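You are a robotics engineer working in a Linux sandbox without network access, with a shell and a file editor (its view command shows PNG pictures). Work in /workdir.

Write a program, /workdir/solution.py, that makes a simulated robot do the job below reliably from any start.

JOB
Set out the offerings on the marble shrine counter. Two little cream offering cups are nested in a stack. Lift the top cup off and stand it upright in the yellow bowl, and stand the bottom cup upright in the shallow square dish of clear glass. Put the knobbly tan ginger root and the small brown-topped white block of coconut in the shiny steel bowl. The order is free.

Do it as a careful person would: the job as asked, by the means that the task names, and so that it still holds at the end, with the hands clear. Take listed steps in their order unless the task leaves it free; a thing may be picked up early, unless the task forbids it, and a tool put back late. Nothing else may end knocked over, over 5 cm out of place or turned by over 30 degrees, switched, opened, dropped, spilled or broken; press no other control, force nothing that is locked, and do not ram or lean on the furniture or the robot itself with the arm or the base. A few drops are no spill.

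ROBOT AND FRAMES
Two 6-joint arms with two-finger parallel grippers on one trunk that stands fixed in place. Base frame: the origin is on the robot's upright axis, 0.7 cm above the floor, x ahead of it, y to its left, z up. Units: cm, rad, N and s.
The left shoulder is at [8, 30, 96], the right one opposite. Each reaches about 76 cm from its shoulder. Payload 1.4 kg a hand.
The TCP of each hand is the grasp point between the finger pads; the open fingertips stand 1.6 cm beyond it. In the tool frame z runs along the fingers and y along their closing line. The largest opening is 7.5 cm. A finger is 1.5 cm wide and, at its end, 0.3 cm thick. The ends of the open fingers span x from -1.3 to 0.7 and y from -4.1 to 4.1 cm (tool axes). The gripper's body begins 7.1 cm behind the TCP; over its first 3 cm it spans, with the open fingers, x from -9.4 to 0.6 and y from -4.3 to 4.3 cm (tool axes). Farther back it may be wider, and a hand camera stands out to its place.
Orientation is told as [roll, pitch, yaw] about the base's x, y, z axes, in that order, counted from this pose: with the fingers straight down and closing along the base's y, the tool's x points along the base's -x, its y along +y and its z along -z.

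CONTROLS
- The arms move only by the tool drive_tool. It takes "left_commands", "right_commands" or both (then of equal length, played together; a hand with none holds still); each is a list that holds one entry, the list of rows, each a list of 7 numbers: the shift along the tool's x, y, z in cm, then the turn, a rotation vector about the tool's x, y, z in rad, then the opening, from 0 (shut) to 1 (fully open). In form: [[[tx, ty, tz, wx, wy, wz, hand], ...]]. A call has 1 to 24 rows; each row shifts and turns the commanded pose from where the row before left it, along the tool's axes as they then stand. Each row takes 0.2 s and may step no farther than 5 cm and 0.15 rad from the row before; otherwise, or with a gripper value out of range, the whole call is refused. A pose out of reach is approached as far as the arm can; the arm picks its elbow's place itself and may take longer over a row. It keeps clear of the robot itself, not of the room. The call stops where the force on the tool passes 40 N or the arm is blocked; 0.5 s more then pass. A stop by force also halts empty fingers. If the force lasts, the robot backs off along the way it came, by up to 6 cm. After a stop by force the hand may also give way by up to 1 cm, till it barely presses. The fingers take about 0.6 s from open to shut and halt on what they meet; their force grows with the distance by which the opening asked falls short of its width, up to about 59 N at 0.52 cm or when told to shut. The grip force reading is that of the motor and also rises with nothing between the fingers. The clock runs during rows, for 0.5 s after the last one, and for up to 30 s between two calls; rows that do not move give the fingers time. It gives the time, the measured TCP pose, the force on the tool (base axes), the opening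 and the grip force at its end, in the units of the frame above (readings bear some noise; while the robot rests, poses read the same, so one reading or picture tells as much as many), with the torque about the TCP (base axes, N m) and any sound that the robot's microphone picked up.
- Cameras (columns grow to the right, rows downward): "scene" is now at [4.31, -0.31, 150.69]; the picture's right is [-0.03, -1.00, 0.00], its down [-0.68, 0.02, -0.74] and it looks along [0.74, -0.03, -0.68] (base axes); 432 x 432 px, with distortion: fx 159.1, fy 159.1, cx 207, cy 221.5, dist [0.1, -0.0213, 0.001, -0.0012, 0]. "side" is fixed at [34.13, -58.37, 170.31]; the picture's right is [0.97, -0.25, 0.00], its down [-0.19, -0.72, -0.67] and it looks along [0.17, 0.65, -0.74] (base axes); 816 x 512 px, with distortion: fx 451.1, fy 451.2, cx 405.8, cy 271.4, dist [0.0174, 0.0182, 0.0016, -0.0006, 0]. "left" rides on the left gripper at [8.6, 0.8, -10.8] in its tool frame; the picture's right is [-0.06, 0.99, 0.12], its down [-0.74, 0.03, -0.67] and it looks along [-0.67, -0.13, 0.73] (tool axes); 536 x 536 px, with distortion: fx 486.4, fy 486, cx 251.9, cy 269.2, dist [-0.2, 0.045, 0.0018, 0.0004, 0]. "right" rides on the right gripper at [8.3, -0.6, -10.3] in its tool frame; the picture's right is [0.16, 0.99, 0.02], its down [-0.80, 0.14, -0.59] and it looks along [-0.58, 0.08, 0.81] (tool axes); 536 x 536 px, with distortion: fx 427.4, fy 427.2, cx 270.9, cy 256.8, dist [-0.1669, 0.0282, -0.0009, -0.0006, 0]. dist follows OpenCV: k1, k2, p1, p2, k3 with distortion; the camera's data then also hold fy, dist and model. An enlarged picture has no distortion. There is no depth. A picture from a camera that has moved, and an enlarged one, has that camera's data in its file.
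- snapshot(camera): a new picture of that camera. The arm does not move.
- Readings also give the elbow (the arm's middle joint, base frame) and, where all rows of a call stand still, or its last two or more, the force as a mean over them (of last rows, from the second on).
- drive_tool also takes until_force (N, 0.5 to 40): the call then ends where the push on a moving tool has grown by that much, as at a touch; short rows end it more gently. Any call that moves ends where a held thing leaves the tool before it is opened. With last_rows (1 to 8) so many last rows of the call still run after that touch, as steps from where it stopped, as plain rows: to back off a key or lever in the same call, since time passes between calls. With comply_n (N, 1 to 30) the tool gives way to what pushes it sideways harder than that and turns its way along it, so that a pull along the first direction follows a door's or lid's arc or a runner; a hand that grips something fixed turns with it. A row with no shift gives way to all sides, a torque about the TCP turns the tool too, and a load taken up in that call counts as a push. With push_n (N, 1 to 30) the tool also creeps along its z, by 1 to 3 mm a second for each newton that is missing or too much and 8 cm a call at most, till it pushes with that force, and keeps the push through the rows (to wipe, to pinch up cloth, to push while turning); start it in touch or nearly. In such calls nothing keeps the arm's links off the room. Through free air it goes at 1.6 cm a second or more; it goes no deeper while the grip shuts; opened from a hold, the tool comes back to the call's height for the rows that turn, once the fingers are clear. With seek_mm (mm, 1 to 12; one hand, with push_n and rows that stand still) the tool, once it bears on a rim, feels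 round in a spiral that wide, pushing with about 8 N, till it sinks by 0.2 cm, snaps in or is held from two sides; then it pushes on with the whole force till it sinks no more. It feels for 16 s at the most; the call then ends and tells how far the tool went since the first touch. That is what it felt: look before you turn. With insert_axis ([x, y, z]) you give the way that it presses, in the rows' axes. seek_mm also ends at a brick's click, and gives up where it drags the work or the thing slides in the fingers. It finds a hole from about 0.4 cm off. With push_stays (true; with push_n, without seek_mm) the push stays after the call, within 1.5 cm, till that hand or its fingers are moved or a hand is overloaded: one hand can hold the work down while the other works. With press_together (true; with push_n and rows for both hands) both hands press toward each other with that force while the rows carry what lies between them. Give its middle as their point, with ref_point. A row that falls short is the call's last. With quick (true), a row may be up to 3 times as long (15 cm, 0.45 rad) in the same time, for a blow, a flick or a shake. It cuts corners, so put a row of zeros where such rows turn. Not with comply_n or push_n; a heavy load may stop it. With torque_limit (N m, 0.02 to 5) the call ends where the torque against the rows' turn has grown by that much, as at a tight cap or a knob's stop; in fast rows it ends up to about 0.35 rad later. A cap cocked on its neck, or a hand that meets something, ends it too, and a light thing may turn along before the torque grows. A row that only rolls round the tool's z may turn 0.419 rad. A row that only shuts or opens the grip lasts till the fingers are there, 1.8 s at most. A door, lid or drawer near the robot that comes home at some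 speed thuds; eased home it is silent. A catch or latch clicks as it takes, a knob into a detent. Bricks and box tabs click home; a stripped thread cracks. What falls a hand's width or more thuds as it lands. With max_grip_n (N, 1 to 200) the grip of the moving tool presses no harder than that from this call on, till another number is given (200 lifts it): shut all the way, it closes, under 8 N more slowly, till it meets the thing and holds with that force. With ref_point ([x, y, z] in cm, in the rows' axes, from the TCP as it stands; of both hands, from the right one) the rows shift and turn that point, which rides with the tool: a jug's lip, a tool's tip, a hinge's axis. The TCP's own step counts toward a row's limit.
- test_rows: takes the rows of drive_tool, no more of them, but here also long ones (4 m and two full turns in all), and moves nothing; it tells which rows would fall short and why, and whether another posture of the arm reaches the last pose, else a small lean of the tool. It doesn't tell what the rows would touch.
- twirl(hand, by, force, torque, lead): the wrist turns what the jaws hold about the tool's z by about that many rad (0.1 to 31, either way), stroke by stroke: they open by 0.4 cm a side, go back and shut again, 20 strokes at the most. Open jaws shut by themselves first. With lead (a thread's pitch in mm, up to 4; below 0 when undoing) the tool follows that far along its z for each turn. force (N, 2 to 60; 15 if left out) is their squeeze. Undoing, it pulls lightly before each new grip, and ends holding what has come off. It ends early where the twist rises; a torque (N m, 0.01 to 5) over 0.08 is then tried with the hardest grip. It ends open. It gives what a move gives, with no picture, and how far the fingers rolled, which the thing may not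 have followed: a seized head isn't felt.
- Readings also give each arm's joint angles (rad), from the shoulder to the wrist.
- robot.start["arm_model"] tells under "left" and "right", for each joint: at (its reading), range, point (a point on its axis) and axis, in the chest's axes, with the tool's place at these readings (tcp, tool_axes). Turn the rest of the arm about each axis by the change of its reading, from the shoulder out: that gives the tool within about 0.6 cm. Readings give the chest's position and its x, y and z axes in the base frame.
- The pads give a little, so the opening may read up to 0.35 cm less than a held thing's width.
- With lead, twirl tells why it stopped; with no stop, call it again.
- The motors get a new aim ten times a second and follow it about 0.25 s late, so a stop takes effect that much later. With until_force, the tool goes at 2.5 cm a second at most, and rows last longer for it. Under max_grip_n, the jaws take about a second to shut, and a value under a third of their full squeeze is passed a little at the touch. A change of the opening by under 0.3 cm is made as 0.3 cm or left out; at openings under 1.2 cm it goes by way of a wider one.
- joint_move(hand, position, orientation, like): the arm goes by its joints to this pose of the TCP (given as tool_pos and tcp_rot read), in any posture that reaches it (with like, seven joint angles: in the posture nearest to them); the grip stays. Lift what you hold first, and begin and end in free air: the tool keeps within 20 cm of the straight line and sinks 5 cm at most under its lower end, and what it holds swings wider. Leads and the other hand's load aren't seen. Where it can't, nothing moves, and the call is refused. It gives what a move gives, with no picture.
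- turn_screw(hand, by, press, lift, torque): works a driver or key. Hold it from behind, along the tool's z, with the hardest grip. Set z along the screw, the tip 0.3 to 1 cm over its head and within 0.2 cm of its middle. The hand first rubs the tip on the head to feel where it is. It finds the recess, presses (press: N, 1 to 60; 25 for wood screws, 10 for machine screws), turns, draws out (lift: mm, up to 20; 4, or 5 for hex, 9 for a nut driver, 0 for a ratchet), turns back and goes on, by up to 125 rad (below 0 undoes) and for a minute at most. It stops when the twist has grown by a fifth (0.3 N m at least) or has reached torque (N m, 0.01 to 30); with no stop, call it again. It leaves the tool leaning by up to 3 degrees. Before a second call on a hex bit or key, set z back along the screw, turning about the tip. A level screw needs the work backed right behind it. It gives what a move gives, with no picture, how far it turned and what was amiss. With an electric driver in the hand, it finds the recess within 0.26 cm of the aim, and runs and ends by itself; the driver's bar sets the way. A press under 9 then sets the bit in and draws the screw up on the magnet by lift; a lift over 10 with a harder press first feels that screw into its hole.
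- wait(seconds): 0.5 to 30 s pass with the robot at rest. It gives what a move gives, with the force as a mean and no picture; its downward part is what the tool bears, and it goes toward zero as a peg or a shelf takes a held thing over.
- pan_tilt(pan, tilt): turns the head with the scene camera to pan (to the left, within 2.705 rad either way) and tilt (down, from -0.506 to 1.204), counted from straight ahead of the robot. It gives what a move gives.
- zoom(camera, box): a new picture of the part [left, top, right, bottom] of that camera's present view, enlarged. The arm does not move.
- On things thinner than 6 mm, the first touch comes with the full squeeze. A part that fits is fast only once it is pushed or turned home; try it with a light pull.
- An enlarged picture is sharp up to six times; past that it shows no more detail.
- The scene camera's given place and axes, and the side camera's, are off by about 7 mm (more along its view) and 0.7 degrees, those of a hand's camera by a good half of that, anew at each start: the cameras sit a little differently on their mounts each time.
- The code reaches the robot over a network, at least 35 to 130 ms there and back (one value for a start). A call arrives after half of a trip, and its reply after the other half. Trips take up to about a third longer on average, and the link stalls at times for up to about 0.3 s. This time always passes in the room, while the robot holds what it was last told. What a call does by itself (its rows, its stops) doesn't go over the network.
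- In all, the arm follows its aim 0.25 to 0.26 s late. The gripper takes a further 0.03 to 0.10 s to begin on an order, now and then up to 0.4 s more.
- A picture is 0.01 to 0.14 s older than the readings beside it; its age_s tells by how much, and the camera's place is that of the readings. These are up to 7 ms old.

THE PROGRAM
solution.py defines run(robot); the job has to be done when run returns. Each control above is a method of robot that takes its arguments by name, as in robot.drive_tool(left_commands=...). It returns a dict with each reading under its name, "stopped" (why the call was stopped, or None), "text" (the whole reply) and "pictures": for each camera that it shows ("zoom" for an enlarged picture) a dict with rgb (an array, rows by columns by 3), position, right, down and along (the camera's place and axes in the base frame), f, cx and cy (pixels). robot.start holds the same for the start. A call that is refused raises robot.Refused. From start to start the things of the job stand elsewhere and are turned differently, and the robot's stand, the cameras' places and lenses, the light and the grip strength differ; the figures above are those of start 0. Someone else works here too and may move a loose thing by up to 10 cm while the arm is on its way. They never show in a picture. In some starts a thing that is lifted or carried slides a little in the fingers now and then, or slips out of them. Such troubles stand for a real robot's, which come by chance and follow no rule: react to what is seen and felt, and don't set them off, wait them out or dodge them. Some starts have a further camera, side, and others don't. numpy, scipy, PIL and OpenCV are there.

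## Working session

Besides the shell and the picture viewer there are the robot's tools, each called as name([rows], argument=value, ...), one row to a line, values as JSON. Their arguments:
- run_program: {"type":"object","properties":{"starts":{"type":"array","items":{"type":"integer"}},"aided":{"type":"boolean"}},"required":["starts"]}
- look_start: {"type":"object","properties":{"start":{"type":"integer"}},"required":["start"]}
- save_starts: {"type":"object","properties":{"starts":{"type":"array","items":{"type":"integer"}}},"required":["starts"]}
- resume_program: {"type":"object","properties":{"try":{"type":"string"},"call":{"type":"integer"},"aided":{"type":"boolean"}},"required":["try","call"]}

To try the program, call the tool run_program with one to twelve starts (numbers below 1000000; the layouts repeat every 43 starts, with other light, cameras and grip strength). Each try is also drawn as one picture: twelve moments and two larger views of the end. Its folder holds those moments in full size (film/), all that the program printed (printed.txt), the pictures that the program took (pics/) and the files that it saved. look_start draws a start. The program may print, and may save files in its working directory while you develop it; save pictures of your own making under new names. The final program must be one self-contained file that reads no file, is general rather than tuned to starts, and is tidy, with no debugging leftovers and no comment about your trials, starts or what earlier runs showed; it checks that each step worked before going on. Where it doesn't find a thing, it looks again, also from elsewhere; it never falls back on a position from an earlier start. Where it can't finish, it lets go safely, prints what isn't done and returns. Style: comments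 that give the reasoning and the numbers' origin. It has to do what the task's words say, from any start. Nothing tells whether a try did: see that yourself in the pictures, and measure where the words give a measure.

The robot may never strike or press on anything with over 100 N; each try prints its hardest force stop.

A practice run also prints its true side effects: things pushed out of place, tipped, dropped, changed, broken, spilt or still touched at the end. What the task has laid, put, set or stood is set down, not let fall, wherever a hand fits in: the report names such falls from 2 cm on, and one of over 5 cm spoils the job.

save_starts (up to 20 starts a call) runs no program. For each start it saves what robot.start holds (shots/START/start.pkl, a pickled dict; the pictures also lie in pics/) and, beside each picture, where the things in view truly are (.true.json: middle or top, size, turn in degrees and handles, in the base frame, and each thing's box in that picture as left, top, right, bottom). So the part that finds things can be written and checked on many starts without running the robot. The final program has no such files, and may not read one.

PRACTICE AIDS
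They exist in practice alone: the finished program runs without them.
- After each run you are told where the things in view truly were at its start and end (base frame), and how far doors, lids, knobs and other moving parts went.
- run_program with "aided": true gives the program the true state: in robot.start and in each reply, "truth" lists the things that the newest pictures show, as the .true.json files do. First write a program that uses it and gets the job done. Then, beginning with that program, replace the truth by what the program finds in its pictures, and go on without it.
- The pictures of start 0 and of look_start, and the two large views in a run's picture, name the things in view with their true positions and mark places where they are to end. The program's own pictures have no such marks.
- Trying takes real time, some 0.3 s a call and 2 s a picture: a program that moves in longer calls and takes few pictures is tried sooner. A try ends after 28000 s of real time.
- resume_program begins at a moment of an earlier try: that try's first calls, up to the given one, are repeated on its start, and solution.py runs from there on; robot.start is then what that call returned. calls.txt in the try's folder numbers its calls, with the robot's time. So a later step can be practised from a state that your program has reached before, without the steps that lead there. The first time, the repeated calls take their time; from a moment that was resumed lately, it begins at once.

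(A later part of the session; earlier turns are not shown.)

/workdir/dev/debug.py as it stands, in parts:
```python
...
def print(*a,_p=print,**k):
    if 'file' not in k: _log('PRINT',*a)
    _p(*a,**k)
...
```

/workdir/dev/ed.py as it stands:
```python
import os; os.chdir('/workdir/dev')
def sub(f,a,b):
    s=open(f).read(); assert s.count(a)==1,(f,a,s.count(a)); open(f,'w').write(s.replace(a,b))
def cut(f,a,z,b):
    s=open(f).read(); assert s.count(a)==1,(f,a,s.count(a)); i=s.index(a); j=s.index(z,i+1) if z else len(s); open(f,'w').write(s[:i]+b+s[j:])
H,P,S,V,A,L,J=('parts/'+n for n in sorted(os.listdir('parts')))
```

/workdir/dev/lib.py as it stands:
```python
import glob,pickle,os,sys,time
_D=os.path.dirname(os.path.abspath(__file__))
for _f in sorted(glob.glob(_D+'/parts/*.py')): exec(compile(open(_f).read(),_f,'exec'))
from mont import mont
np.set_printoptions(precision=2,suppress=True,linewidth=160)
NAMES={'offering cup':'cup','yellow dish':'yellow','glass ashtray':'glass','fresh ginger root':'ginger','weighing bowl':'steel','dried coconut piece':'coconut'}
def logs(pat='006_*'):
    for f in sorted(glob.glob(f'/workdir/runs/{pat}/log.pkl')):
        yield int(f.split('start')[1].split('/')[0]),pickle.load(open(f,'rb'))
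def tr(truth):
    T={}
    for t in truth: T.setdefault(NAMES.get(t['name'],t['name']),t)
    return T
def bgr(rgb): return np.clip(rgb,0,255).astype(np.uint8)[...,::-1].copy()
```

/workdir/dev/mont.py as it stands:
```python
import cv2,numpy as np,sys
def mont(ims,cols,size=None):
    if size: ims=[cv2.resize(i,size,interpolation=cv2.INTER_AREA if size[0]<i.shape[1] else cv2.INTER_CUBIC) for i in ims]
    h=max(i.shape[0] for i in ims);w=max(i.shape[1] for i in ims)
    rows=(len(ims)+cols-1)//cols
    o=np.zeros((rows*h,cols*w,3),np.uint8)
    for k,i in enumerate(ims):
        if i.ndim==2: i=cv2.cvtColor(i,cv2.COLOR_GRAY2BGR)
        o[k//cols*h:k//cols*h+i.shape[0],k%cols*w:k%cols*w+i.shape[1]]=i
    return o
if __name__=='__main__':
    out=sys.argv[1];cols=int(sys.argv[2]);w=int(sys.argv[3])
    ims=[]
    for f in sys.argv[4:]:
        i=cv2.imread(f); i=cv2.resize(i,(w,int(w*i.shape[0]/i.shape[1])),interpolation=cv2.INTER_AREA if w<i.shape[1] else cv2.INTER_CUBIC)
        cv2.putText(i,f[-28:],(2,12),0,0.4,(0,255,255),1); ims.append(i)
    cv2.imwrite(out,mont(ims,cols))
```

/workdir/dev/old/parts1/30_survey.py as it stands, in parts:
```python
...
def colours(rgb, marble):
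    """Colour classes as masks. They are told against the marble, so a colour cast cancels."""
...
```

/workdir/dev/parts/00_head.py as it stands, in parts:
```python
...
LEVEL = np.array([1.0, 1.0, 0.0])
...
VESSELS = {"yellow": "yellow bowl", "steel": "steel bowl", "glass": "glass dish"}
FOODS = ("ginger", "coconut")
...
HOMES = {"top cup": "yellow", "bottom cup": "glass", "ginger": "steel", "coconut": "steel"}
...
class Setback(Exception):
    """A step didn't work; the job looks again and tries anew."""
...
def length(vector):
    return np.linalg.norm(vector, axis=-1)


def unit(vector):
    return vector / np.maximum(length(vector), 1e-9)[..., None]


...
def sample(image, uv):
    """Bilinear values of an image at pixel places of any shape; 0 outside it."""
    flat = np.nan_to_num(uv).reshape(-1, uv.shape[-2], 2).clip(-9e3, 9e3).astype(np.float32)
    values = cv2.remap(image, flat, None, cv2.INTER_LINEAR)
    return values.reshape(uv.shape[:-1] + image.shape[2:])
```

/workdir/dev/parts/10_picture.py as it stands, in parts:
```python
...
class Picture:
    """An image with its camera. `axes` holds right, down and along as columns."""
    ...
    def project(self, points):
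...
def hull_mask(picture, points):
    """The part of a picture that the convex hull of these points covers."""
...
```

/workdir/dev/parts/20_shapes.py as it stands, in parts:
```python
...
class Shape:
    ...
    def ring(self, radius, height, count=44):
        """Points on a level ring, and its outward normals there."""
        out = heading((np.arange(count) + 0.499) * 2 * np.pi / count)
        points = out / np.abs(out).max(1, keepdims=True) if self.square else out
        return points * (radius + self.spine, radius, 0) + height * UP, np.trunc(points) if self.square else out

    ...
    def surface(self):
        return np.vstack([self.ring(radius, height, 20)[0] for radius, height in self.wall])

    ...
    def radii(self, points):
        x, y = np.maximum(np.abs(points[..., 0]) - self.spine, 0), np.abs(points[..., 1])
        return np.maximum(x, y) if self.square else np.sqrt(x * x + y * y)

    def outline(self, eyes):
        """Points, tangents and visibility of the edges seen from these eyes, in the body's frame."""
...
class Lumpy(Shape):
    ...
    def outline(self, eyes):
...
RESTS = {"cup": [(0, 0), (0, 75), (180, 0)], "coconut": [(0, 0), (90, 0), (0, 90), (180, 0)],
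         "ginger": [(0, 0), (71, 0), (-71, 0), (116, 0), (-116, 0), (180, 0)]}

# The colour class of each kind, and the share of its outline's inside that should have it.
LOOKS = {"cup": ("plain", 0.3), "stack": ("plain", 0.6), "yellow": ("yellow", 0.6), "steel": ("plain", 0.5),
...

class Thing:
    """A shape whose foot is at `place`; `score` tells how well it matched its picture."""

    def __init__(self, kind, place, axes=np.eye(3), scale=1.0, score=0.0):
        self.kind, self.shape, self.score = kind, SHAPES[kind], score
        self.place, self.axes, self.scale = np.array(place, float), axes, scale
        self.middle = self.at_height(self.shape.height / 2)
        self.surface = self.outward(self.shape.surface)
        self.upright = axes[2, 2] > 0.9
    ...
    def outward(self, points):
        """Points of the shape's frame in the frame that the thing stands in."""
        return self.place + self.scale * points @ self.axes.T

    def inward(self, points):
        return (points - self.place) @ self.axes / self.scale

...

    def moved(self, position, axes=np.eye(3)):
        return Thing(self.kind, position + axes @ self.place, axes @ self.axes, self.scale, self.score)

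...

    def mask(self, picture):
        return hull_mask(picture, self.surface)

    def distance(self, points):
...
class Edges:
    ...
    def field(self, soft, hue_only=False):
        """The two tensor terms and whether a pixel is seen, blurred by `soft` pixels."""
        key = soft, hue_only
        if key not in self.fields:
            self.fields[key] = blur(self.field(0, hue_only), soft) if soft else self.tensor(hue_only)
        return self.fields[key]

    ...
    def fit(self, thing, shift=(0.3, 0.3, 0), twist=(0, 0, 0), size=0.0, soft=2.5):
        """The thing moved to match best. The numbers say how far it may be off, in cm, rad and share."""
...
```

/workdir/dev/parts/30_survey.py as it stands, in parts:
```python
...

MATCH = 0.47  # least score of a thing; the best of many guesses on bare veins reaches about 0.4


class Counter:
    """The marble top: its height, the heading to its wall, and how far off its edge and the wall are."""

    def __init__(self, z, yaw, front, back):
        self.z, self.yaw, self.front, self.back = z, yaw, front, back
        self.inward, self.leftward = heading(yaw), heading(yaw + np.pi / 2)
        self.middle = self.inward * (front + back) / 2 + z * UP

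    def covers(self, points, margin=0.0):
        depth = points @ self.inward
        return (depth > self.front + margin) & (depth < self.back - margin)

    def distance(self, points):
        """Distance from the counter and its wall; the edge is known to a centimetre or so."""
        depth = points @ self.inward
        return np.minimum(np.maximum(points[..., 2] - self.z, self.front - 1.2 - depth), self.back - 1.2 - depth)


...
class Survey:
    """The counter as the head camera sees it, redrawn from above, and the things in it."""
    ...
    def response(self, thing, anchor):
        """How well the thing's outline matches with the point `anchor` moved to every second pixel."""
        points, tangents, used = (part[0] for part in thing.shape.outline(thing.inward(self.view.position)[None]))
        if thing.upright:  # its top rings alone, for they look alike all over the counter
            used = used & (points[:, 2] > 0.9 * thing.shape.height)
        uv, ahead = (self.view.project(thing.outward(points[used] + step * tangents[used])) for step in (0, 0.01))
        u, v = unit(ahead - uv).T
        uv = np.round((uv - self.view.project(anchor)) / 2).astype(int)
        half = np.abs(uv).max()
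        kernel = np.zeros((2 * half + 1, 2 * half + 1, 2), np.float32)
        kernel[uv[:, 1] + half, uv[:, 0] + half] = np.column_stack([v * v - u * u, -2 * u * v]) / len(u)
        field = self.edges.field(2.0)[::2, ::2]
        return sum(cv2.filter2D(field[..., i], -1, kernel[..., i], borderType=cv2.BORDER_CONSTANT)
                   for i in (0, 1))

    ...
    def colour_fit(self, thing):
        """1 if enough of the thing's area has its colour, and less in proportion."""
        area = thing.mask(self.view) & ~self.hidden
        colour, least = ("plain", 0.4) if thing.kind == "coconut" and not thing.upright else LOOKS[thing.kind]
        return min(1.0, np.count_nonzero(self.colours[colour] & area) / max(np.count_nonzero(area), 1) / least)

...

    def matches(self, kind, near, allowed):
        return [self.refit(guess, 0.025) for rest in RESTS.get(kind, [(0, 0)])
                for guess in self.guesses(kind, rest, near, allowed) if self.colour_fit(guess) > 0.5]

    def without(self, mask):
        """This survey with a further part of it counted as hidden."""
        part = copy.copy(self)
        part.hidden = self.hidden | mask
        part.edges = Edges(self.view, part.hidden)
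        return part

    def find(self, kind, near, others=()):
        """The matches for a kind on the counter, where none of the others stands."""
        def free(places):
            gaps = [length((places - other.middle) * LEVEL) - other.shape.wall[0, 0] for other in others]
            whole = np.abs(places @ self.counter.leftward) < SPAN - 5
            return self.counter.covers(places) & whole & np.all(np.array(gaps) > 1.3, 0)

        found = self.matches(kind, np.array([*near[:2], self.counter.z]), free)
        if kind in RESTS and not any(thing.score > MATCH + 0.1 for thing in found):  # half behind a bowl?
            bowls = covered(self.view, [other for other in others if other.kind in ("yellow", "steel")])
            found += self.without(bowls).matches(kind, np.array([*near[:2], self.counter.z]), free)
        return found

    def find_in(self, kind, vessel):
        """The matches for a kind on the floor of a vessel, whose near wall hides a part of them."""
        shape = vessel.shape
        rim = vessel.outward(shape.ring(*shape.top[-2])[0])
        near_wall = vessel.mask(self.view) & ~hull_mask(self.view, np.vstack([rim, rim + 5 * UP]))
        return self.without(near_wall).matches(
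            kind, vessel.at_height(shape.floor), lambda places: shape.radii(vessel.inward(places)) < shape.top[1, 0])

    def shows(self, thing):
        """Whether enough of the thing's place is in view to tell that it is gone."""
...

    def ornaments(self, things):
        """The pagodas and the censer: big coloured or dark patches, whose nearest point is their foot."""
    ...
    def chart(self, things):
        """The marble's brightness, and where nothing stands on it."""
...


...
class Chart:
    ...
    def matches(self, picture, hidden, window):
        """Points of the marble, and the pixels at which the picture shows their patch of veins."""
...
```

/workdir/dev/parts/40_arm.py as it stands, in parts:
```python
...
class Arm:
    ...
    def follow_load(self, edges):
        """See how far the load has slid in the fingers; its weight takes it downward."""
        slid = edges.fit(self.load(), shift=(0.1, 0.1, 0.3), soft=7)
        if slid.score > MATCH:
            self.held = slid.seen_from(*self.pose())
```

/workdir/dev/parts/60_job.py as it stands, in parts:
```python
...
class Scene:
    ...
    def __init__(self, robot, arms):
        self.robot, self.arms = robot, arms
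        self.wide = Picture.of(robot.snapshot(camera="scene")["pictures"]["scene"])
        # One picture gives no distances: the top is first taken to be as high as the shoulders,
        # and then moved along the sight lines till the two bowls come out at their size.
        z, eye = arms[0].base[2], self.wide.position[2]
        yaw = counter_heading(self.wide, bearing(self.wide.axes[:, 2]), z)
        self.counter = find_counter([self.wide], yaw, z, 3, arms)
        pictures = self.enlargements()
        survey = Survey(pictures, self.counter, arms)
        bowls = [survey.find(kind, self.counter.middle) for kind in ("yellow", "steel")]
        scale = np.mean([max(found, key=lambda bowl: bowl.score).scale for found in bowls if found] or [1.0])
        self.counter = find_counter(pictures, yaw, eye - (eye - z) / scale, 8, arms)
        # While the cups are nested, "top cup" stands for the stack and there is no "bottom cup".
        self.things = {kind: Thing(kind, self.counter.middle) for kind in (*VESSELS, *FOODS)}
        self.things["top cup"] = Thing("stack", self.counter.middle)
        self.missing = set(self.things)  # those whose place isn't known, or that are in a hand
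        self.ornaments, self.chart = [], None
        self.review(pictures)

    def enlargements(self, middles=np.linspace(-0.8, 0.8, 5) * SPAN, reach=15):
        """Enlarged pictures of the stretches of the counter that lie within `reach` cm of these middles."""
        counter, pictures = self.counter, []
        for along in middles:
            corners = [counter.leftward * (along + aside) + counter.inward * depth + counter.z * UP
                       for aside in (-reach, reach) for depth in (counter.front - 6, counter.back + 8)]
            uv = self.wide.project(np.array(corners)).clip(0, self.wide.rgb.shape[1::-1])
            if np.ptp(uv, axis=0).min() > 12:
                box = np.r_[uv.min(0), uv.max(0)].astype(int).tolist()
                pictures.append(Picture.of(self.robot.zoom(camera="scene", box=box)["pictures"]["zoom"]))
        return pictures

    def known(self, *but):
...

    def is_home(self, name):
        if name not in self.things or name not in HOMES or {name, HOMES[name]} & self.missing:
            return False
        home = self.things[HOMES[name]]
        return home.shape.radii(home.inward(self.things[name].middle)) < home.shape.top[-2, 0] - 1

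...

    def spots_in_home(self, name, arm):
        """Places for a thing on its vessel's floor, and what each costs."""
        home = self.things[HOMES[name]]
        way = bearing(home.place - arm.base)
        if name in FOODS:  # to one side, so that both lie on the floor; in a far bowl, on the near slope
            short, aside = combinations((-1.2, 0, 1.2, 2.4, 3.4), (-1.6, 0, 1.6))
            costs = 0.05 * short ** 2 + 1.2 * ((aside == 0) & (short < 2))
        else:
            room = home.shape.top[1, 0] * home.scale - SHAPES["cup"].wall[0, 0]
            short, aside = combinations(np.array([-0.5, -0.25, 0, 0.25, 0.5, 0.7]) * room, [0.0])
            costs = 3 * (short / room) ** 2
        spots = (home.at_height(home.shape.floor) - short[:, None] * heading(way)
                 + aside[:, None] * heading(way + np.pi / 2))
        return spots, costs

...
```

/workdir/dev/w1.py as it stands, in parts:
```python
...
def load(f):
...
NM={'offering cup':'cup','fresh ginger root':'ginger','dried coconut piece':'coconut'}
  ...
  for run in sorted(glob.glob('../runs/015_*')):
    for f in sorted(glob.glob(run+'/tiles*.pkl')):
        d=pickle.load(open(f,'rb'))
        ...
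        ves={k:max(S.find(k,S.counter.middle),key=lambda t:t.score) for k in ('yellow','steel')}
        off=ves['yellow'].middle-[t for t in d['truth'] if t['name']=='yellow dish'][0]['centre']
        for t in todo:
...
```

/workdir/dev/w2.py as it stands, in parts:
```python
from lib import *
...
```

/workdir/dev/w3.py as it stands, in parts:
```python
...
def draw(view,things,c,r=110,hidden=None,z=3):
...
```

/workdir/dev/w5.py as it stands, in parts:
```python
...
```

```bash
cd /workdir/dev && python3 - <<'EOF'
import json,glob,collections,numpy as np
T=collections.defaultdict(list);tilts=[]
for d in sorted(glob.glob('../shots/*')):
    seen={}
    for f in glob.glob(d+'/pics/*.true.json'):
        j=json.load(open(f));j=j if isinstance(j,list) else j.get('things',j)
        for t in j:
            seen[t['name']]=t
    for n,t in seen.items():
        if 'size' in t: T[n].append(t['size'])
        if t.get('tilt',0)>8: tilts.append((d,n,t['tilt']))
print(len(glob.glob('../shots/*')),tilts)
for n,s in T.items(): s=np.array(s);print(n,len(s),s.min(0),s.max(0))
from ed import *
cut(V,'        found = self.matches(kind, np.array([*near[:2], self.counter.z]), free)','    def find_in','''        # What shows within the rim of another thing isn't on the counter.
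        part = self.without(np.any([hull_mask(self.view, other.surface[-20:]) for other in others], 0))
        return part.matches(kind, np.array([*near[:2], self.counter.z]), free)

''')
EOF
cat > w8.py <<'EOF'
from w3 import *
import sys,json
def evid(S,t):
    p,tg,v=(x[0] for x in t.shape.outline(t.inward(S.view.position)[None]))
    p,tg=t.outward(p[v]),tg[v]@t.axes.T
    i=np.unique(S.view.project(p)//4,axis=0,return_index=True)[1];p,tg=p[i],tg[i]
    uv=S.view.project(p);u,w=unit(S.view.project(p+.01*tg)-uv).T
    a,b,seen=sample(S.edges.field(1.0,t.kind=='ginger'),uv).T
    return (a*(w*w-u*u)-2*b*u*w).sum(),seen.sum(),len(u)
_r=Survey.refit
def refit(S,t,size=0):
    t=_r(S,t,size);t.ev=evid(S,t);t.cf=S.colour_fit(t);return t
Survey.refit=refit
from w1 import NM
R=[]
for run in sorted(glob.glob('../runs/01[35]_*'))[int(sys.argv[1])::2]:
    first=None;last=None
    for f in sorted(glob.glob(run+'/tiles*.pkl')):
        d=pickle.load(open(f,'rb'))
        if len(d['tiles'])<3: continue
        if first is None: first=d['tiles'];continue
        key=[(t['name'],t['centre']) for t in d['truth']]
        if key==last: continue
        last=key
        c=Counter(*d['counter']);S0=Survey([Picture(*t) for t in first],c,[]);S=Survey([Picture(*t) for t in d['tiles']],c,[],S0)
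        ves={}
        for k in VESSELS:
            t=S.refit(Thing(*d['things'][k]))
            ves[k]=t if t.score>.42 else max(S.find(k,t.place),key=lambda t:t.score)
        off=ves['yellow'].middle-[t for t in d['truth'] if t['name']=='yellow dish'][0]['centre']
        tru=[(NM[t['name']],t['centre']+off,t.get('tilt',0)) for t in d['truth'] if t['name'] in NM]
        orn=S.ornaments(list(ves.values()))
        for k in RESTS:
            oth=[Thing(n,[*p[:2],c.z]) for n,p,_ in tru if n!=k]
            cand=[('on',t) for t in S.find(k,c.middle+30*c.inward,list(ves.values())+oth+orn)]
            for n,v in ves.items(): cand+=[(n,t) for t in S.find_in(k,v)]
            R.append((f,k,tru,{n:v.place for n,v in ves.items()},[(w,t.middle,t.axes,t.score,t.ev,t.cf) for w,t in cand]))
pickle.dump(R,open(f'ev{sys.argv[1]}.pkl','wb'))
EOF
export OMP_NUM_THREADS=1; time (python3 w8.py 0 & python3 w8.py 1; wait)
```

```text
72 []
offering cup 72 [4.8 4.6 3.6] [4.8 4.6 3.6]
yellow dish 72 [12.  11.4  6.1] [12.  11.4  6.1]
glass ashtray 72 [10.8 10.8  2.4] [12.5 12.5  2.8]
fresh ginger root 72 [6.  3.8 2.2] [6.  3.8 2.2]
weighing bowl 72 [13.2 12.6  5.6] [13.2 12.6  5.6]
dried coconut piece 72 [4.1 2.9 1.6] [4.1 2.9 1.6]
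incense bowl 67 [16.  15.2  9.1] [16.  15.2  9.1]
pagoda ornament 63 [10.2 10.2 18. ] [11.9 11.9 41.3]
offering vase 5 [11.6 11.6 16.7] [13.  13.  17.9]
real	8m32.902s
user	16m25.568s
sys	0m5.307s
```

```bash
cd /workdir/dev && cat > w9.py <<'EOF'
from lib import *
R=pickle.load(open('ev0.pkl','rb'))+pickle.load(open('ev1.pkl','rb'))
def tilt(a): return np.degrees(np.arccos(np.clip(a[2,2],-1,1)))
def q(x): return np.round(np.percentile(x,[0,5,25,50,75,95,100]),2) if len(x) else '-'
M={'score':lambda c:c[3],
 'even':lambda c:c[5]*c[4][0]/max(c[4][1],.4*c[4][2]),
 'shrunk10':lambda c:c[5]*c[4][0]/(c[4][1]+10),
 'shrunk25':lambda c:c[5]*c[4][0]/(c[4][1]+25),
 'sc*n/(n+15)':lambda c:c[3]*c[4][1]/(c[4][1]+15),
 }
for kind in RESTS:
  print('=====',kind)
  for mn,m in M.items():
    A=dict(true_on=[],false_on=[],true_in=[],false_in=[],margin_up=[],margin_fallen=[])
    for f,k,tru,ves,cand in R:
        if k!=kind: continue
        tt=[t for t in tru if t[0]==k]
        if k=='cup' and length(tt[0][1]-tt[1][1])<2: continue
        def where(p): return ([n for n,v in ves.items() if length((p-v)*LEVEL)<4.3]+['on'])[0]
        for _,p,ti in tt:
            w=where(p);near=[c for c in cand if c[0]==w and length((c[1]-p)*LEVEL)<3.5]
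            ok=lambda c: abs(tilt(c[2])-ti)<30 if k=='cup' else (tilt(c[2])<30)==(ti<30)
            good=[m(c) for c in near if ok(c)];bad=[m(c) for c in near if not ok(c)]
            if w=='steel' and k!='cup': continue
            A['true_on' if w=='on' else 'true_in'].append(max(good+[0]))
            A['margin_up' if ti<30 else 'margin_fallen'].append(max(good+[0])-max(bad+[0]))
        A['false_on'].append(max([m(c) for c in cand if c[0]=='on' and all(length((c[1]-p)*LEVEL)>4 or where(p)!='on' for _,p,_ in tt)]+[0]))
        A['false_in'].append(max([m(c) for c in cand if c[0]!='on' and all(where(p)!=c[0] for _,p,_ in tru)]+[0]))
    print(mn)
    for n,a in A.items():
        if a: print('   ',n,len(a),q(a))
EOF
python3 w9.py
```

```text
===== cup
score
    true_on 57 [0.37 0.4  0.49 0.61 0.67 0.74 0.75]
    false_on 73 [0.   0.23 0.29 0.35 0.41 0.45 0.49]
    true_in 89 [0.   0.45 0.66 0.76 0.82 0.89 0.91]
    false_in 73 [0.   0.   0.33 0.39 0.42 0.45 0.47]
    margin_up 83 [-0.31 -0.03  0.08  0.18  0.22  0.28  0.31]
    margin_fallen 63 [-0.46 -0.18  0.05  0.22  0.29  0.33  0.39]
even
    true_on 57 [0.29 0.36 0.44 0.67 0.72 0.74 0.75]
    false_on 73 [0.   0.22 0.27 0.32 0.36 0.42 0.49]
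    true_in 89 [0.   0.42 0.65 0.8  0.85 0.89 0.9 ]
    false_in 73 [0.   0.   0.27 0.38 0.42 0.46 0.48]
    margin_up 83 [-0.29 -0.02  0.04  0.15  0.24  0.3   0.31]
    margin_fallen 63 [-0.46 -0.22  0.05  0.17  0.3   0.44  0.47]
shrunk10
    true_on 57 [0.25 0.3  0.38 0.58 0.62 0.64 0.65]
    false_on 73 [0.   0.18 0.23 0.26 0.3  0.35 0.38]
    true_in 89 [0.   0.34 0.56 0.66 0.7  0.71 0.72]
    false_in 73 [0.   0.   0.22 0.32 0.36 0.39 0.41]
    margin_up 83 [-0.23  0.03  0.06  0.14  0.21  0.26  0.27]
    margin_fallen 63 [-0.36 -0.18  0.04  0.13  0.25  0.37  0.4 ]
shrunk25
    true_on 57 [0.21 0.24 0.3  0.48 0.51 0.53 0.53]
    false_on 73 [0.   0.15 0.18 0.21 0.24 0.28 0.29]
    true_in 89 [0.   0.26 0.44 0.53 0.55 0.56 0.57]
    false_in 73 [0.   0.   0.17 0.26 0.29 0.32 0.33]
    margin_up 83 [-0.17  0.03  0.07  0.12  0.16  0.21  0.23]
    margin_fallen 63 [-0.28 -0.15  0.03  0.11  0.19  0.3   0.33]
sc*n/(n+15)
    true_on 57 [0.27 0.31 0.37 0.5  0.54 0.59 0.59]
    false_on 73 [0.   0.18 0.22 0.27 0.31 0.33 0.36]
    true_in 89 [0.   0.33 0.47 0.6  0.62 0.65 0.66]
    false_in 73 [0.   0.   0.24 0.31 0.33 0.36 0.37]
    margin_up 83 [-0.17  0.01  0.08  0.16  0.18  0.22  0.24]
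    margin_fallen 63 [-0.34 -0.16  0.04  0.18  0.21  0.26  0.31]
===== coconut
score
    true_on 62 [0.   0.   0.   0.   0.59 0.72 0.72]
    false_on 76 [0.   0.   0.17 0.25 0.4  0.43 0.45]
    false_in 76 [0. 0. 0. 0. 0. 0. 0.]
    margin_up 60 [-0.24  0.    0.    0.    0.    0.21  0.22]
    margin_fallen 2 [0.11 0.11 0.12 0.12 0.12 0.12 0.12]
even
    true_on 62 [0.   0.   0.   0.   0.56 0.69 0.7 ]
    false_on 76 [0.   0.   0.23 0.3  0.42 0.45 0.48]
    false_in 76 [0. 0. 0. 0. 0. 0. 0.]
    margin_up 60 [-0.33  0.    0.    0.    0.    0.17  0.19]
    margin_fallen 2 [0.12 0.12 0.12 0.12 0.12 0.12 0.12]
shrunk10
    true_on 62 [0.   0.   0.   0.   0.47 0.58 0.59]
    false_on 76 [0.   0.   0.19 0.25 0.32 0.37 0.4 ]
    false_in 76 [0. 0. 0. 0. 0. 0. 0.]
    margin_up 60 [-0.32  0.    0.    0.    0.    0.13  0.15]
    margin_fallen 2 [0.1  0.1  0.1  0.11 0.11 0.11 0.11]
shrunk25
    true_on 62 [0.   0.   0.   0.   0.38 0.47 0.48]
    false_on 76 [0.   0.   0.14 0.2  0.25 0.3  0.32]
    false_in 76 [0. 0. 0. 0. 0. 0. 0.]
    margin_up 60 [-0.2   0.    0.    0.    0.    0.1   0.12]
    margin_fallen 2 [0.08 0.09 0.09 0.09 0.09 0.09 0.09]
sc*n/(n+15)
    true_on 62 [0.   0.   0.   0.   0.45 0.57 0.57]
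    false_on 76 [0.   0.   0.13 0.19 0.28 0.31 0.32]
    false_in 76 [0. 0. 0. 0. 0. 0. 0.]
    margin_up 60 [-0.12  0.    0.    0.    0.    0.15  0.16]
    margin_fallen 2 [0.09 0.09 0.1  0.1  0.1  0.1  0.1 ]
===== ginger
score
    true_on 50 [0.   0.   0.   0.   0.79 0.91 1.  ]
    false_on 76 [0.   0.   0.   0.05 0.37 0.53 0.57]
    false_in 76 [0. 0. 0. 0. 0. 0. 0.]
    margin_up 37 [0.   0.   0.   0.   0.   0.12 0.15]
    margin_fallen 13 [0.22 0.22 0.23 0.33 0.36 0.37 0.37]
even
    true_on 50 [0.   0.   0.   0.   0.88 1.   1.07]
    false_on 76 [0.   0.   0.   0.05 0.53 0.62 0.67]
    false_in 76 [0. 0. 0. 0. 0. 0. 0.]
    margin_up 37 [0.   0.   0.   0.   0.   0.17 0.24]
    margin_fallen 13 [0.24 0.24 0.24 0.29 0.35 0.38 0.38]
shrunk10
    true_on 50 [0.   0.   0.   0.   0.71 0.8  0.87]
    false_on 76 [0.   0.   0.   0.04 0.37 0.47 0.5 ]
    false_in 76 [0. 0. 0. 0. 0. 0. 0.]
    margin_up 37 [0.   0.   0.   0.   0.   0.15 0.19]
    margin_fallen 13 [0.19 0.19 0.2  0.24 0.27 0.3  0.3 ]
shrunk25
    true_on 50 [0.   0.   0.   0.   0.55 0.63 0.68]
    false_on 76 [0.   0.   0.   0.03 0.28 0.34 0.37]
    false_in 76 [0. 0. 0. 0. 0. 0. 0.]
    margin_up 37 [0.   0.   0.   0.   0.   0.14 0.14]
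    margin_fallen 13 [0.15 0.15 0.16 0.19 0.21 0.23 0.23]
sc*n/(n+15)
    true_on 50 [0.   0.   0.   0.   0.59 0.67 0.74]
    false_on 76 [0.   0.   0.   0.03 0.25 0.35 0.39]
    false_in 76 [0. 0. 0. 0. 0. 0. 0.]
    margin_up 37 [0.   0.   0.   0.   0.   0.1  0.11]
    margin_fallen 13 [0.16 0.16 0.17 0.24 0.26 0.28 0.28]
```

```bash
cd /workdir/dev && cat > w10.py <<'EOF'
from w3 import *
R=pickle.load(open('ev0.pkl','rb'))+pickle.load(open('ev1.pkl','rb'))
def tilt(a): return np.degrees(np.arccos(np.clip(a[2,2],-1,1)))
m=lambda c:c[3]*c[4][1]/(c[4][1]+15)
seen=set();ims=[]
for f,k,tru,ves,cand in R:
    if k!='cup': continue
    tt=[t for t in tru if t[0]==k]
    if length(tt[0][1]-tt[1][1])<2: continue
    def where(p): return ([n for n,v in ves.items() if length((p-v)*LEVEL)<4.3]+['on'])[0]
    for _,p,ti in tt:
        w=where(p);near=[c for c in cand if c[0]==w and length((c[1]-p)*LEVEL)<3.5]
        good=max([c for c in near if abs(tilt(c[2])-ti)<30],key=m,default=None);bad=max([c for c in near if abs(tilt(c[2])-ti)>=30],key=m,default=None)
        g,b=(m(c) if c else 0 for c in(good,bad))
        key=(f[:20],w,ti>30)
        if (g<.37 or g-b<.03) and key not in seen:
            seen.add(key);print(f[8:],w,ti,f'{g:.2f} {b:.2f}',good and round(good[3],2),bad and (round(bad[3],2),round(tilt(bad[2]))))
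            d=pickle.load(open(f,'rb'));S=Survey([Picture(*t) for t in d['tiles']],Counter(*d['counter']),[])
            ims.append(cv2.resize(draw(S.view,[Thing('cup',c[1]-c[2][:,2]*1.81,c[2]) for c in(good,bad) if c],p,r=65,z=2),(260,260)))
ims+=[ims[0]*0]*(-len(ims)%5)
cv2.imwrite('m.png',np.vstack([np.hstack(ims[i:i+5]) for i in range(0,len(ims),5)]))
EOF
python3 w10.py
```

```text
013_start11/tiles048.pkl yellow 0 0.45 0.45 0.74 (0.64, 75)
015_start10/tiles057.pkl on 76 0.31 0.23 0.4 (0.28, 0)
015_start13/tiles059.pkl on 76 0.30 0.46 0.39 (0.57, 0)
015_start5/tiles123.pkl yellow 180 0.34 0.33 0.46 (0.57, 75)
015_start5/tiles123.pkl yellow 0 0.17 0.34 0.26 (0.46, 180)
015_start7/tiles035.pkl on 76 0.27 0.27 0.37 (0.34, 0)
015_start12/tiles053.pkl yellow 180 0.34 0.46 0.46 (0.63, 75)
015_start4/tiles033.pkl on 75 0.34 0.21 0.46 (0.27, 180)
```

View /workdir/dev/m.png

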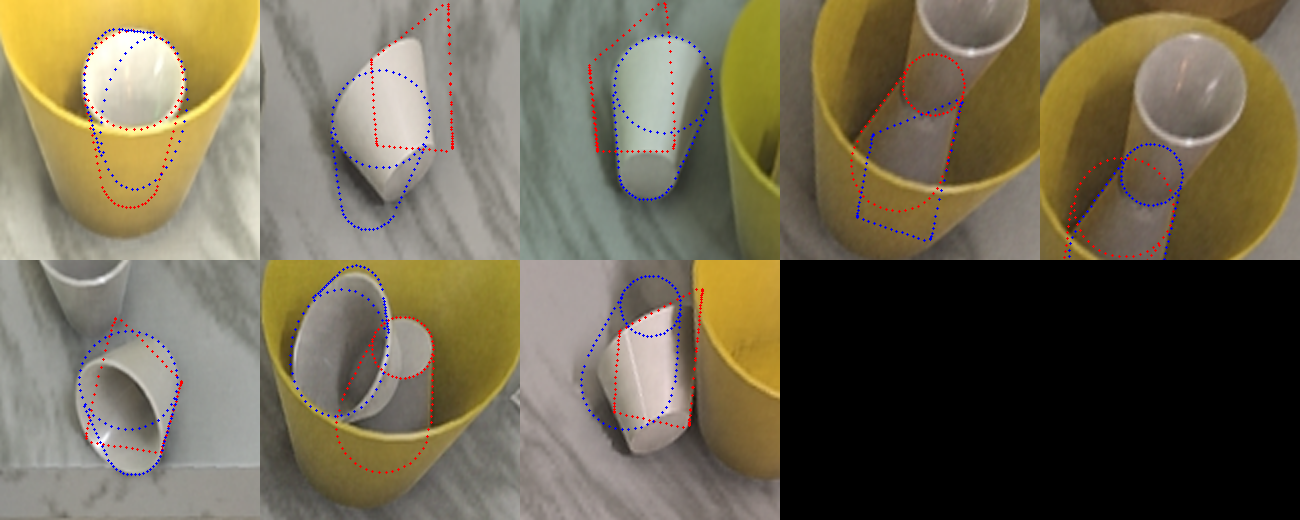

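```bash
cd /workdir/dev && python3 - <<'EOF'
from ed import *
cut(S,'# The colour class of each kind','class Thing','''# Each kind's colour class, the share of its area that should have it, and the least outline score
# that counts from the head: midway between what the thing itself and what bare veins can give.
LOOKS = {"cup": ("plain", 0.3, 0.4), "stack": ("plain", 0.6, 0.4), "yellow": ("yellow", 0.6, 0.4),
         "steel": ("plain", 0.5, 0.42), "glass": ("plain", 0.6, 0.36), "coconut": ("brown", 0.3, 0.44),
         "ginger": ("tan", 0.5, 0.5)}


''')
sub(S,'''    def mask(self, picture):
        return hull_mask(picture, self.surface)
''','''    def outline(self, eye):
        """Points and tangents of the edges that are seen from this eye."""
        points, tangents, visible = self.shape.outline(self.inward(eye)[None])
        return self.outward(points[visible]), tangents[visible] @ self.axes.T

    def mask(self, picture):
        return hull_mask(picture, self.surface)
''')
cut(V,'        points, tangents, used = (part[0]','        uv = np.round((uv - self','''        points, tangents = thing.outline(self.view.position)
        if thing.upright:  # its top rings alone, for they look alike all over the counter
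            top = thing.inward(points)[:, 2] > 0.9 * thing.shape.height
            points, tangents = points[top], tangents[top]
        uv = self.view.project(points)
        u, v = unit(self.view.project(points + 0.01 * tangents) - uv).T
''')
sub(V,'-2 * u * v]) / len(u)','-2 * u * v]) / (len(u) + 40)')
cut(V,'        colour, least = ("plain", 0.4)','    def matches(self, kind','''        colour, share, _ = LOOKS["cup" if thing.kind == "coconut" and not thing.upright else thing.kind]
        return min(1.0, np.count_nonzero(self.colours[colour] & area) / max(np.count_nonzero(area), 1) / share)

    def refit(self, thing, size=0.0):
        """The thing fitted near where it is given. A score over 1 tells that it is there."""
        yaw = 0.3 if thing.kind in FOODS or not thing.upright else 0.05 * thing.shape.square
        thing = self.edges.fit(thing, twist=(0, 0, yaw), size=size)
        # A short stretch of outline matches by chance more easily than a long one.
        shown = sample(self.edges.field(0), self.view.project(thing.outline(self.view.position)[0]))[:, 2].sum()
        thing.score *= self.colour_fit(thing) * shown / (shown + 20) / LOOKS[thing.kind][2]
        return thing

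''')
cut(V,'MATCH = 0.47','class Counter','')
sub(A,'if slid.score > MATCH:','if slid.score > 0.47:')
cut(J,'        self.ornaments, self.chart = [], None','    def enlargements','''        self.ornaments, self.chart, self.first = [], None, None
        self.review(pictures)

''')
cut(J,'    def is_home(self, name):','    def spots_in_home','''    def vessel_round(self, thing):
        """The name of the vessel that a thing is in, or None."""
        for name in VESSELS.keys() - self.missing:
            vessel = self.things[name]
            if vessel.shape.radii(vessel.inward(thing.middle)) < vessel.shape.top[-2, 0] - 1:
                return name
        return None

    def is_home(self, name):
        if name not in self.things or name not in HOMES or name in self.missing:
            return False
        return self.vessel_round(self.things[name]) == HOMES[name] and (name in FOODS or self.things[name].upright)

    def review(self, pictures=None):
        """Look over the whole counter, with the arms out of the way, and find everything anew."""
        survey = Survey(pictures or self.enlargements(), self.counter, self.arms, self.first)
        self.first = self.first or survey
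        if "top cup" in self.missing and "bottom cup" in self.things:
            self.check_nesting(survey)
        # Those whose places are known go first, so that a lost cup isn't taken for its twin.
        for name in sorted(self.things, key=lambda name: name in self.missing):
            self.seek(survey, name)
        self.ornaments = survey.ornaments(self.known())
        self.chart = survey.chart(self.known())

    def glance(self, place):
        """Look past the arm at what stands about this place, for someone may have moved it."""
        survey = Survey(self.enlargements([place @ self.counter.leftward], 24), self.counter, self.arms, self.first)
        for name, thing in self.things.items():
            if name not in self.missing and not self.is_home(name) and survey.shows(thing):
                self.seek(survey, name)
                if name in self.missing:
                    raise Setback(f"the {VESSELS.get(name, name)} is no longer where it was")

    def check_nesting(self, survey):
        """A top cup that is lost may have dropped back into the other."""
        cup = self.things["bottom cup"]
        stack = survey.refit(Thing("stack", cup.place, cup.axes, cup.scale))
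        if stack.score > max(1, survey.refit(cup).score):
            del self.things["bottom cup"]
            self.things["top cup"] = stack
            self.missing -= {"top cup", "bottom cup"}

    def candidates(self, survey, name):
        """Lists of matches for a thing: first those at its last place, then those anywhere."""
        last = self.things[name]
        if name not in self.missing:
            vessel = name in HOMES and self.vessel_round(last)
            yield survey.find_in(last.kind, self.things[vessel]) if vessel else [survey.refit(last)]
        found = survey.find(last.kind, last.middle, self.known(name) + self.ornaments)
        if last.kind in RESTS:
            taken = {self.vessel_round(other) for other in self.known(name) if other.kind == last.kind}
            for vessel in VESSELS.keys() - taken - self.missing:
                found += survey.find_in(last.kind, self.things[vessel])
        yield found

    def seek(self, survey, name):
        """Find a thing anew, or note that it is missing."""
        last, found = self.things[name], []

        def merit(thing):  # a match as and where the thing was counts for more than a stray one
            expected = name not in self.missing and length(thing.middle - last.middle) < 2
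            return thing.score + 0.2 * expected - 0.1 * (not thing.upright)

        for matches in self.candidates(survey, name):
            found += matches
            if any(thing.score > 1.1 for thing in found):
                break
        best = max(found, key=merit, default=None)
        if name in FOODS and self.is_home(name) and not (best and best.score > 1.1):
            return  # let go inside the rim and not on the counter: the bowl's near wall hides it
        if best and merit(best) > 1:
            self.things[name] = best
            self.missing.discard(name)
        else:
            self.missing.add(name)

''')
EOF
sed -i 's/\.replace(.0\..,.\..)\.replace(.\.00.,.-.)//' w5.py w7.py; sed -i "s/out.append('nocup.*//; s/^    f=S.find('cup'.*//; s/^    for k in ('cup','ginger','coconut'): out.append.*//" w5.py; python3 - <<'EOF'
import re
s=open('/workdir/dev/parts/30_survey.py').read()
s=s.replace("np.any([hull_mask(self.view, other.surface[-20:]) for other in others], 0))","np.any([hull_mask(self.view, other.rim()) for other in others], 0))")
s=s.replace("rim = vessel.outward(shape.ring(*shape.top[-2])[0])\n","rim = vessel.rim(shape.top[-2, 0])\n")
open('/workdir/dev/parts/30_survey.py','w').write(s)
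import sys;sys.path.insert(0,'/workdir/dev')
from ed import *
sub(S,'''    def moved(self, position, axes=np.eye(3)):
        return Thing(''','''    def rim(self, radius=None):
        return self.outward(self.shape.ring(radius or self.shape.wall[-1, 0], self.shape.height)[0])

    def moved(self, position, axes=np.eye(3)):
        return Thing(''')
EOF
export OMP_NUM_THREADS=1; (python3 w5.py 0 > o0.txt & python3 w5.py 1 > o1.txt; wait); cat o0.txt o1.txt | sort -n | sed 's/0\.00/-/g; s/0\././g'
```

```text
  1 z95.5 yel 1.58/- ste 1.33/.64 gla 1.33/.80 gin 1.46~1.18/.37 coc 1.27~1.02/.64 sta 1.37/.51
  2 z93.7 yel 1.58/- ste 1.37/- gla 1.32/.67 gin 1.43~1.16/.55 coc 1.27~.96/.77 sta 1.19/.60
  3 z95.2 yel 1.64/- ste 1.40/.49 gla 1.40/.64 gin 1.39~1.18/.26 coc 1.31~1.06/.70 sta 1.25/.30
  4 z93.9 yel 1.58/- ste 1.33/.40 gla 1.26/.60 gin 1.50~1.23/.52 coc 1.22~.94/.55 sta 1.30/.58
  5 z94.9 yel 1.54/- ste 1.29/.61 gla 1.31/.49 gin 1.52~1.15/.29 coc 1.27~1.05/.68 sta 1.23/.24
  6 z94.2 yel 1.56/- ste 1.27/.53 gla 1.36/.66 gin 1.45~1.09/.52 coc 1.32~1.04/.42 sta 1.23/.45
  7 z98.3 yel 1.62/- ste 1.29/.54 gla 1.38/.75 gin 1.50~1.08/.23 coc 1.27~1.03/1.03 sta 1.38/.41
  8 z95.6 yel 1.60/- ste 1.29/.61 gla 1.39/.51 gin 1.53~1.18/.53 coc 1.31~.94/.69 sta 1.36/.51
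  9 z96.4 yel 1.60/- ste 1.22/.54 gla 1.32/- gin 1.35~1.08/.45 coc 1.33~1.08/.64 sta 1.24/.17
 10 z95.2 yel 1.59/- ste 1.32/.46 gla 1.49/- gin 1.43~1.19/.32 coc 1.33~.90/.75 sta 1.43/.48
 11 z95.7 yel 1.66/- ste 1.32/.47 gla 1.29/.73 gin 1.51~1.18/.36 coc 1.25~.83/.66 sta 1.38/-
 12 z96.1 yel 1.63/- ste 1.26/- gla 1.22/.52 gin 1.51~1.22/.33 coc 1.28~.95/.63 sta 1.29/.44
 13 z96.4 yel 1.64/- ste 1.24/.53 gla 1.41/.60 gin 1.51~1.28/.54 coc 1.27~.83/.72 sta 1.43/.54
 14 z94.9 yel 1.57/- ste 1.13/.61 gla 1.32/.62 gin 1.50~1.12/.29 coc 1.29~1.13/.68 sta 1.32/.59
 15 z95.8 yel 1.44/- ste 1.26/.49 gla 1.35/.78 gin 1.36~1.16/- coc 1.26~.94/.78 sta 1.42/.30
 16 z93.3 yel 1.57/- ste 1.34/.47 gla 1.34/.57 gin 1.51~1.17/.31 coc 1.27~.88/.88 sta 1.38/.49
 20 z95.6 yel 1.62/- ste 1.23/.44 gla 1.26/- gin 1.50~1.09/.62 coc 1.30~.94/.67 sta 1.33/-
 22 z94.3 yel 1.61/- ste 1.29/- gla 1.39/.56 gin 1.42~1.18/.49 coc 1.24~.94/.75 sta 1.44/.74
 23 z95.6 yel 1.62/- ste 1.21/.51 gla 1.28/.60 gin 1.46~1.12/.28 coc 1.29~1.00/.70 sta 1.27/.53
 30 z94.4 yel 1.57/- ste 1.39/- gla 1.23/.70 gin 1.45~1.19/.52 coc 1.34~.89/.72 sta 1.18/-
 31 z94.6 yel 1.58/.48 ste 1.31/.54 gla 1.37/.62 gin 1.53~1.22/.30 coc 1.31~1.14/.63 sta 1.29/.53
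 43 z94.3 yel 1.53/- ste 1.26/.51 gla 1.44/.64 gin 1.49~1.19/.55 coc 1.35~.86/.82 sta 1.34/.52
 44 z93.7 yel 1.63/- ste 1.28/.64 gla 1.40/.78 gin 1.43~1.16/.44 coc 1.30~.98/.63 sta 1.42/.43
 45 z95.2 yel 1.64/- ste 1.40/- gla 1.40/.71 gin 1.41~1.19/.26 coc 1.28~.92/.84 sta 1.37/.58
 46 z96.4 yel 1.62/- ste 1.31/.45 gla 1.39/.54 gin 1.43~1.18/.31 coc 1.31~1.01/.68 sta 1.43/.16
 47 z95.3 yel 1.57/- ste 1.31/.45 gla 1.20/.50 gin 1.52~1.19/.54 coc 1.32~1.08/.40 sta 1.25/.58
 48 z94.1 yel 1.58/- ste 1.37/.53 gla 1.35/.55 gin 1.52~1.20/.22 coc 1.29~1.01/.67 sta 1.19/.40
 50 z96.8 yel 1.59/- ste 1.24/.54 gla 1.41/.71 gin 1.52~1.10/.24 coc 1.27~.98/.74 sta 1.32/.30
 51 z97.2 yel 1.61/- ste 1.28/.63 gla 1.31/.57 gin 1.55~1.21/.31 coc 1.29~.94/.76 sta 1.28/.63
 57 z94.5 yel 1.60/- ste 1.24/.56 gla 1.34/.91 gin 1.50~1.11/.24 coc 1.29~1.03/.70 sta 1.39/.56
 58 z94.1 yel 1.40/- ste 1.27/.49 gla 1.36/.79 gin 1.41~1.17/- coc 1.28~.99/.72 sta 1.43/.33
 59 z96.5 yel 1.60/- ste 1.35/.48 gla 1.35/.66 gin 1.57~1.19/.29 coc 1.30~.88/.85 sta 1.31/.48
 86 z94.0 yel 1.57/- ste 1.26/.47 gla 1.54/.59 gin 1.51~1.22/.50 coc 1.33~.79/.44 sta 1.34/.56
```

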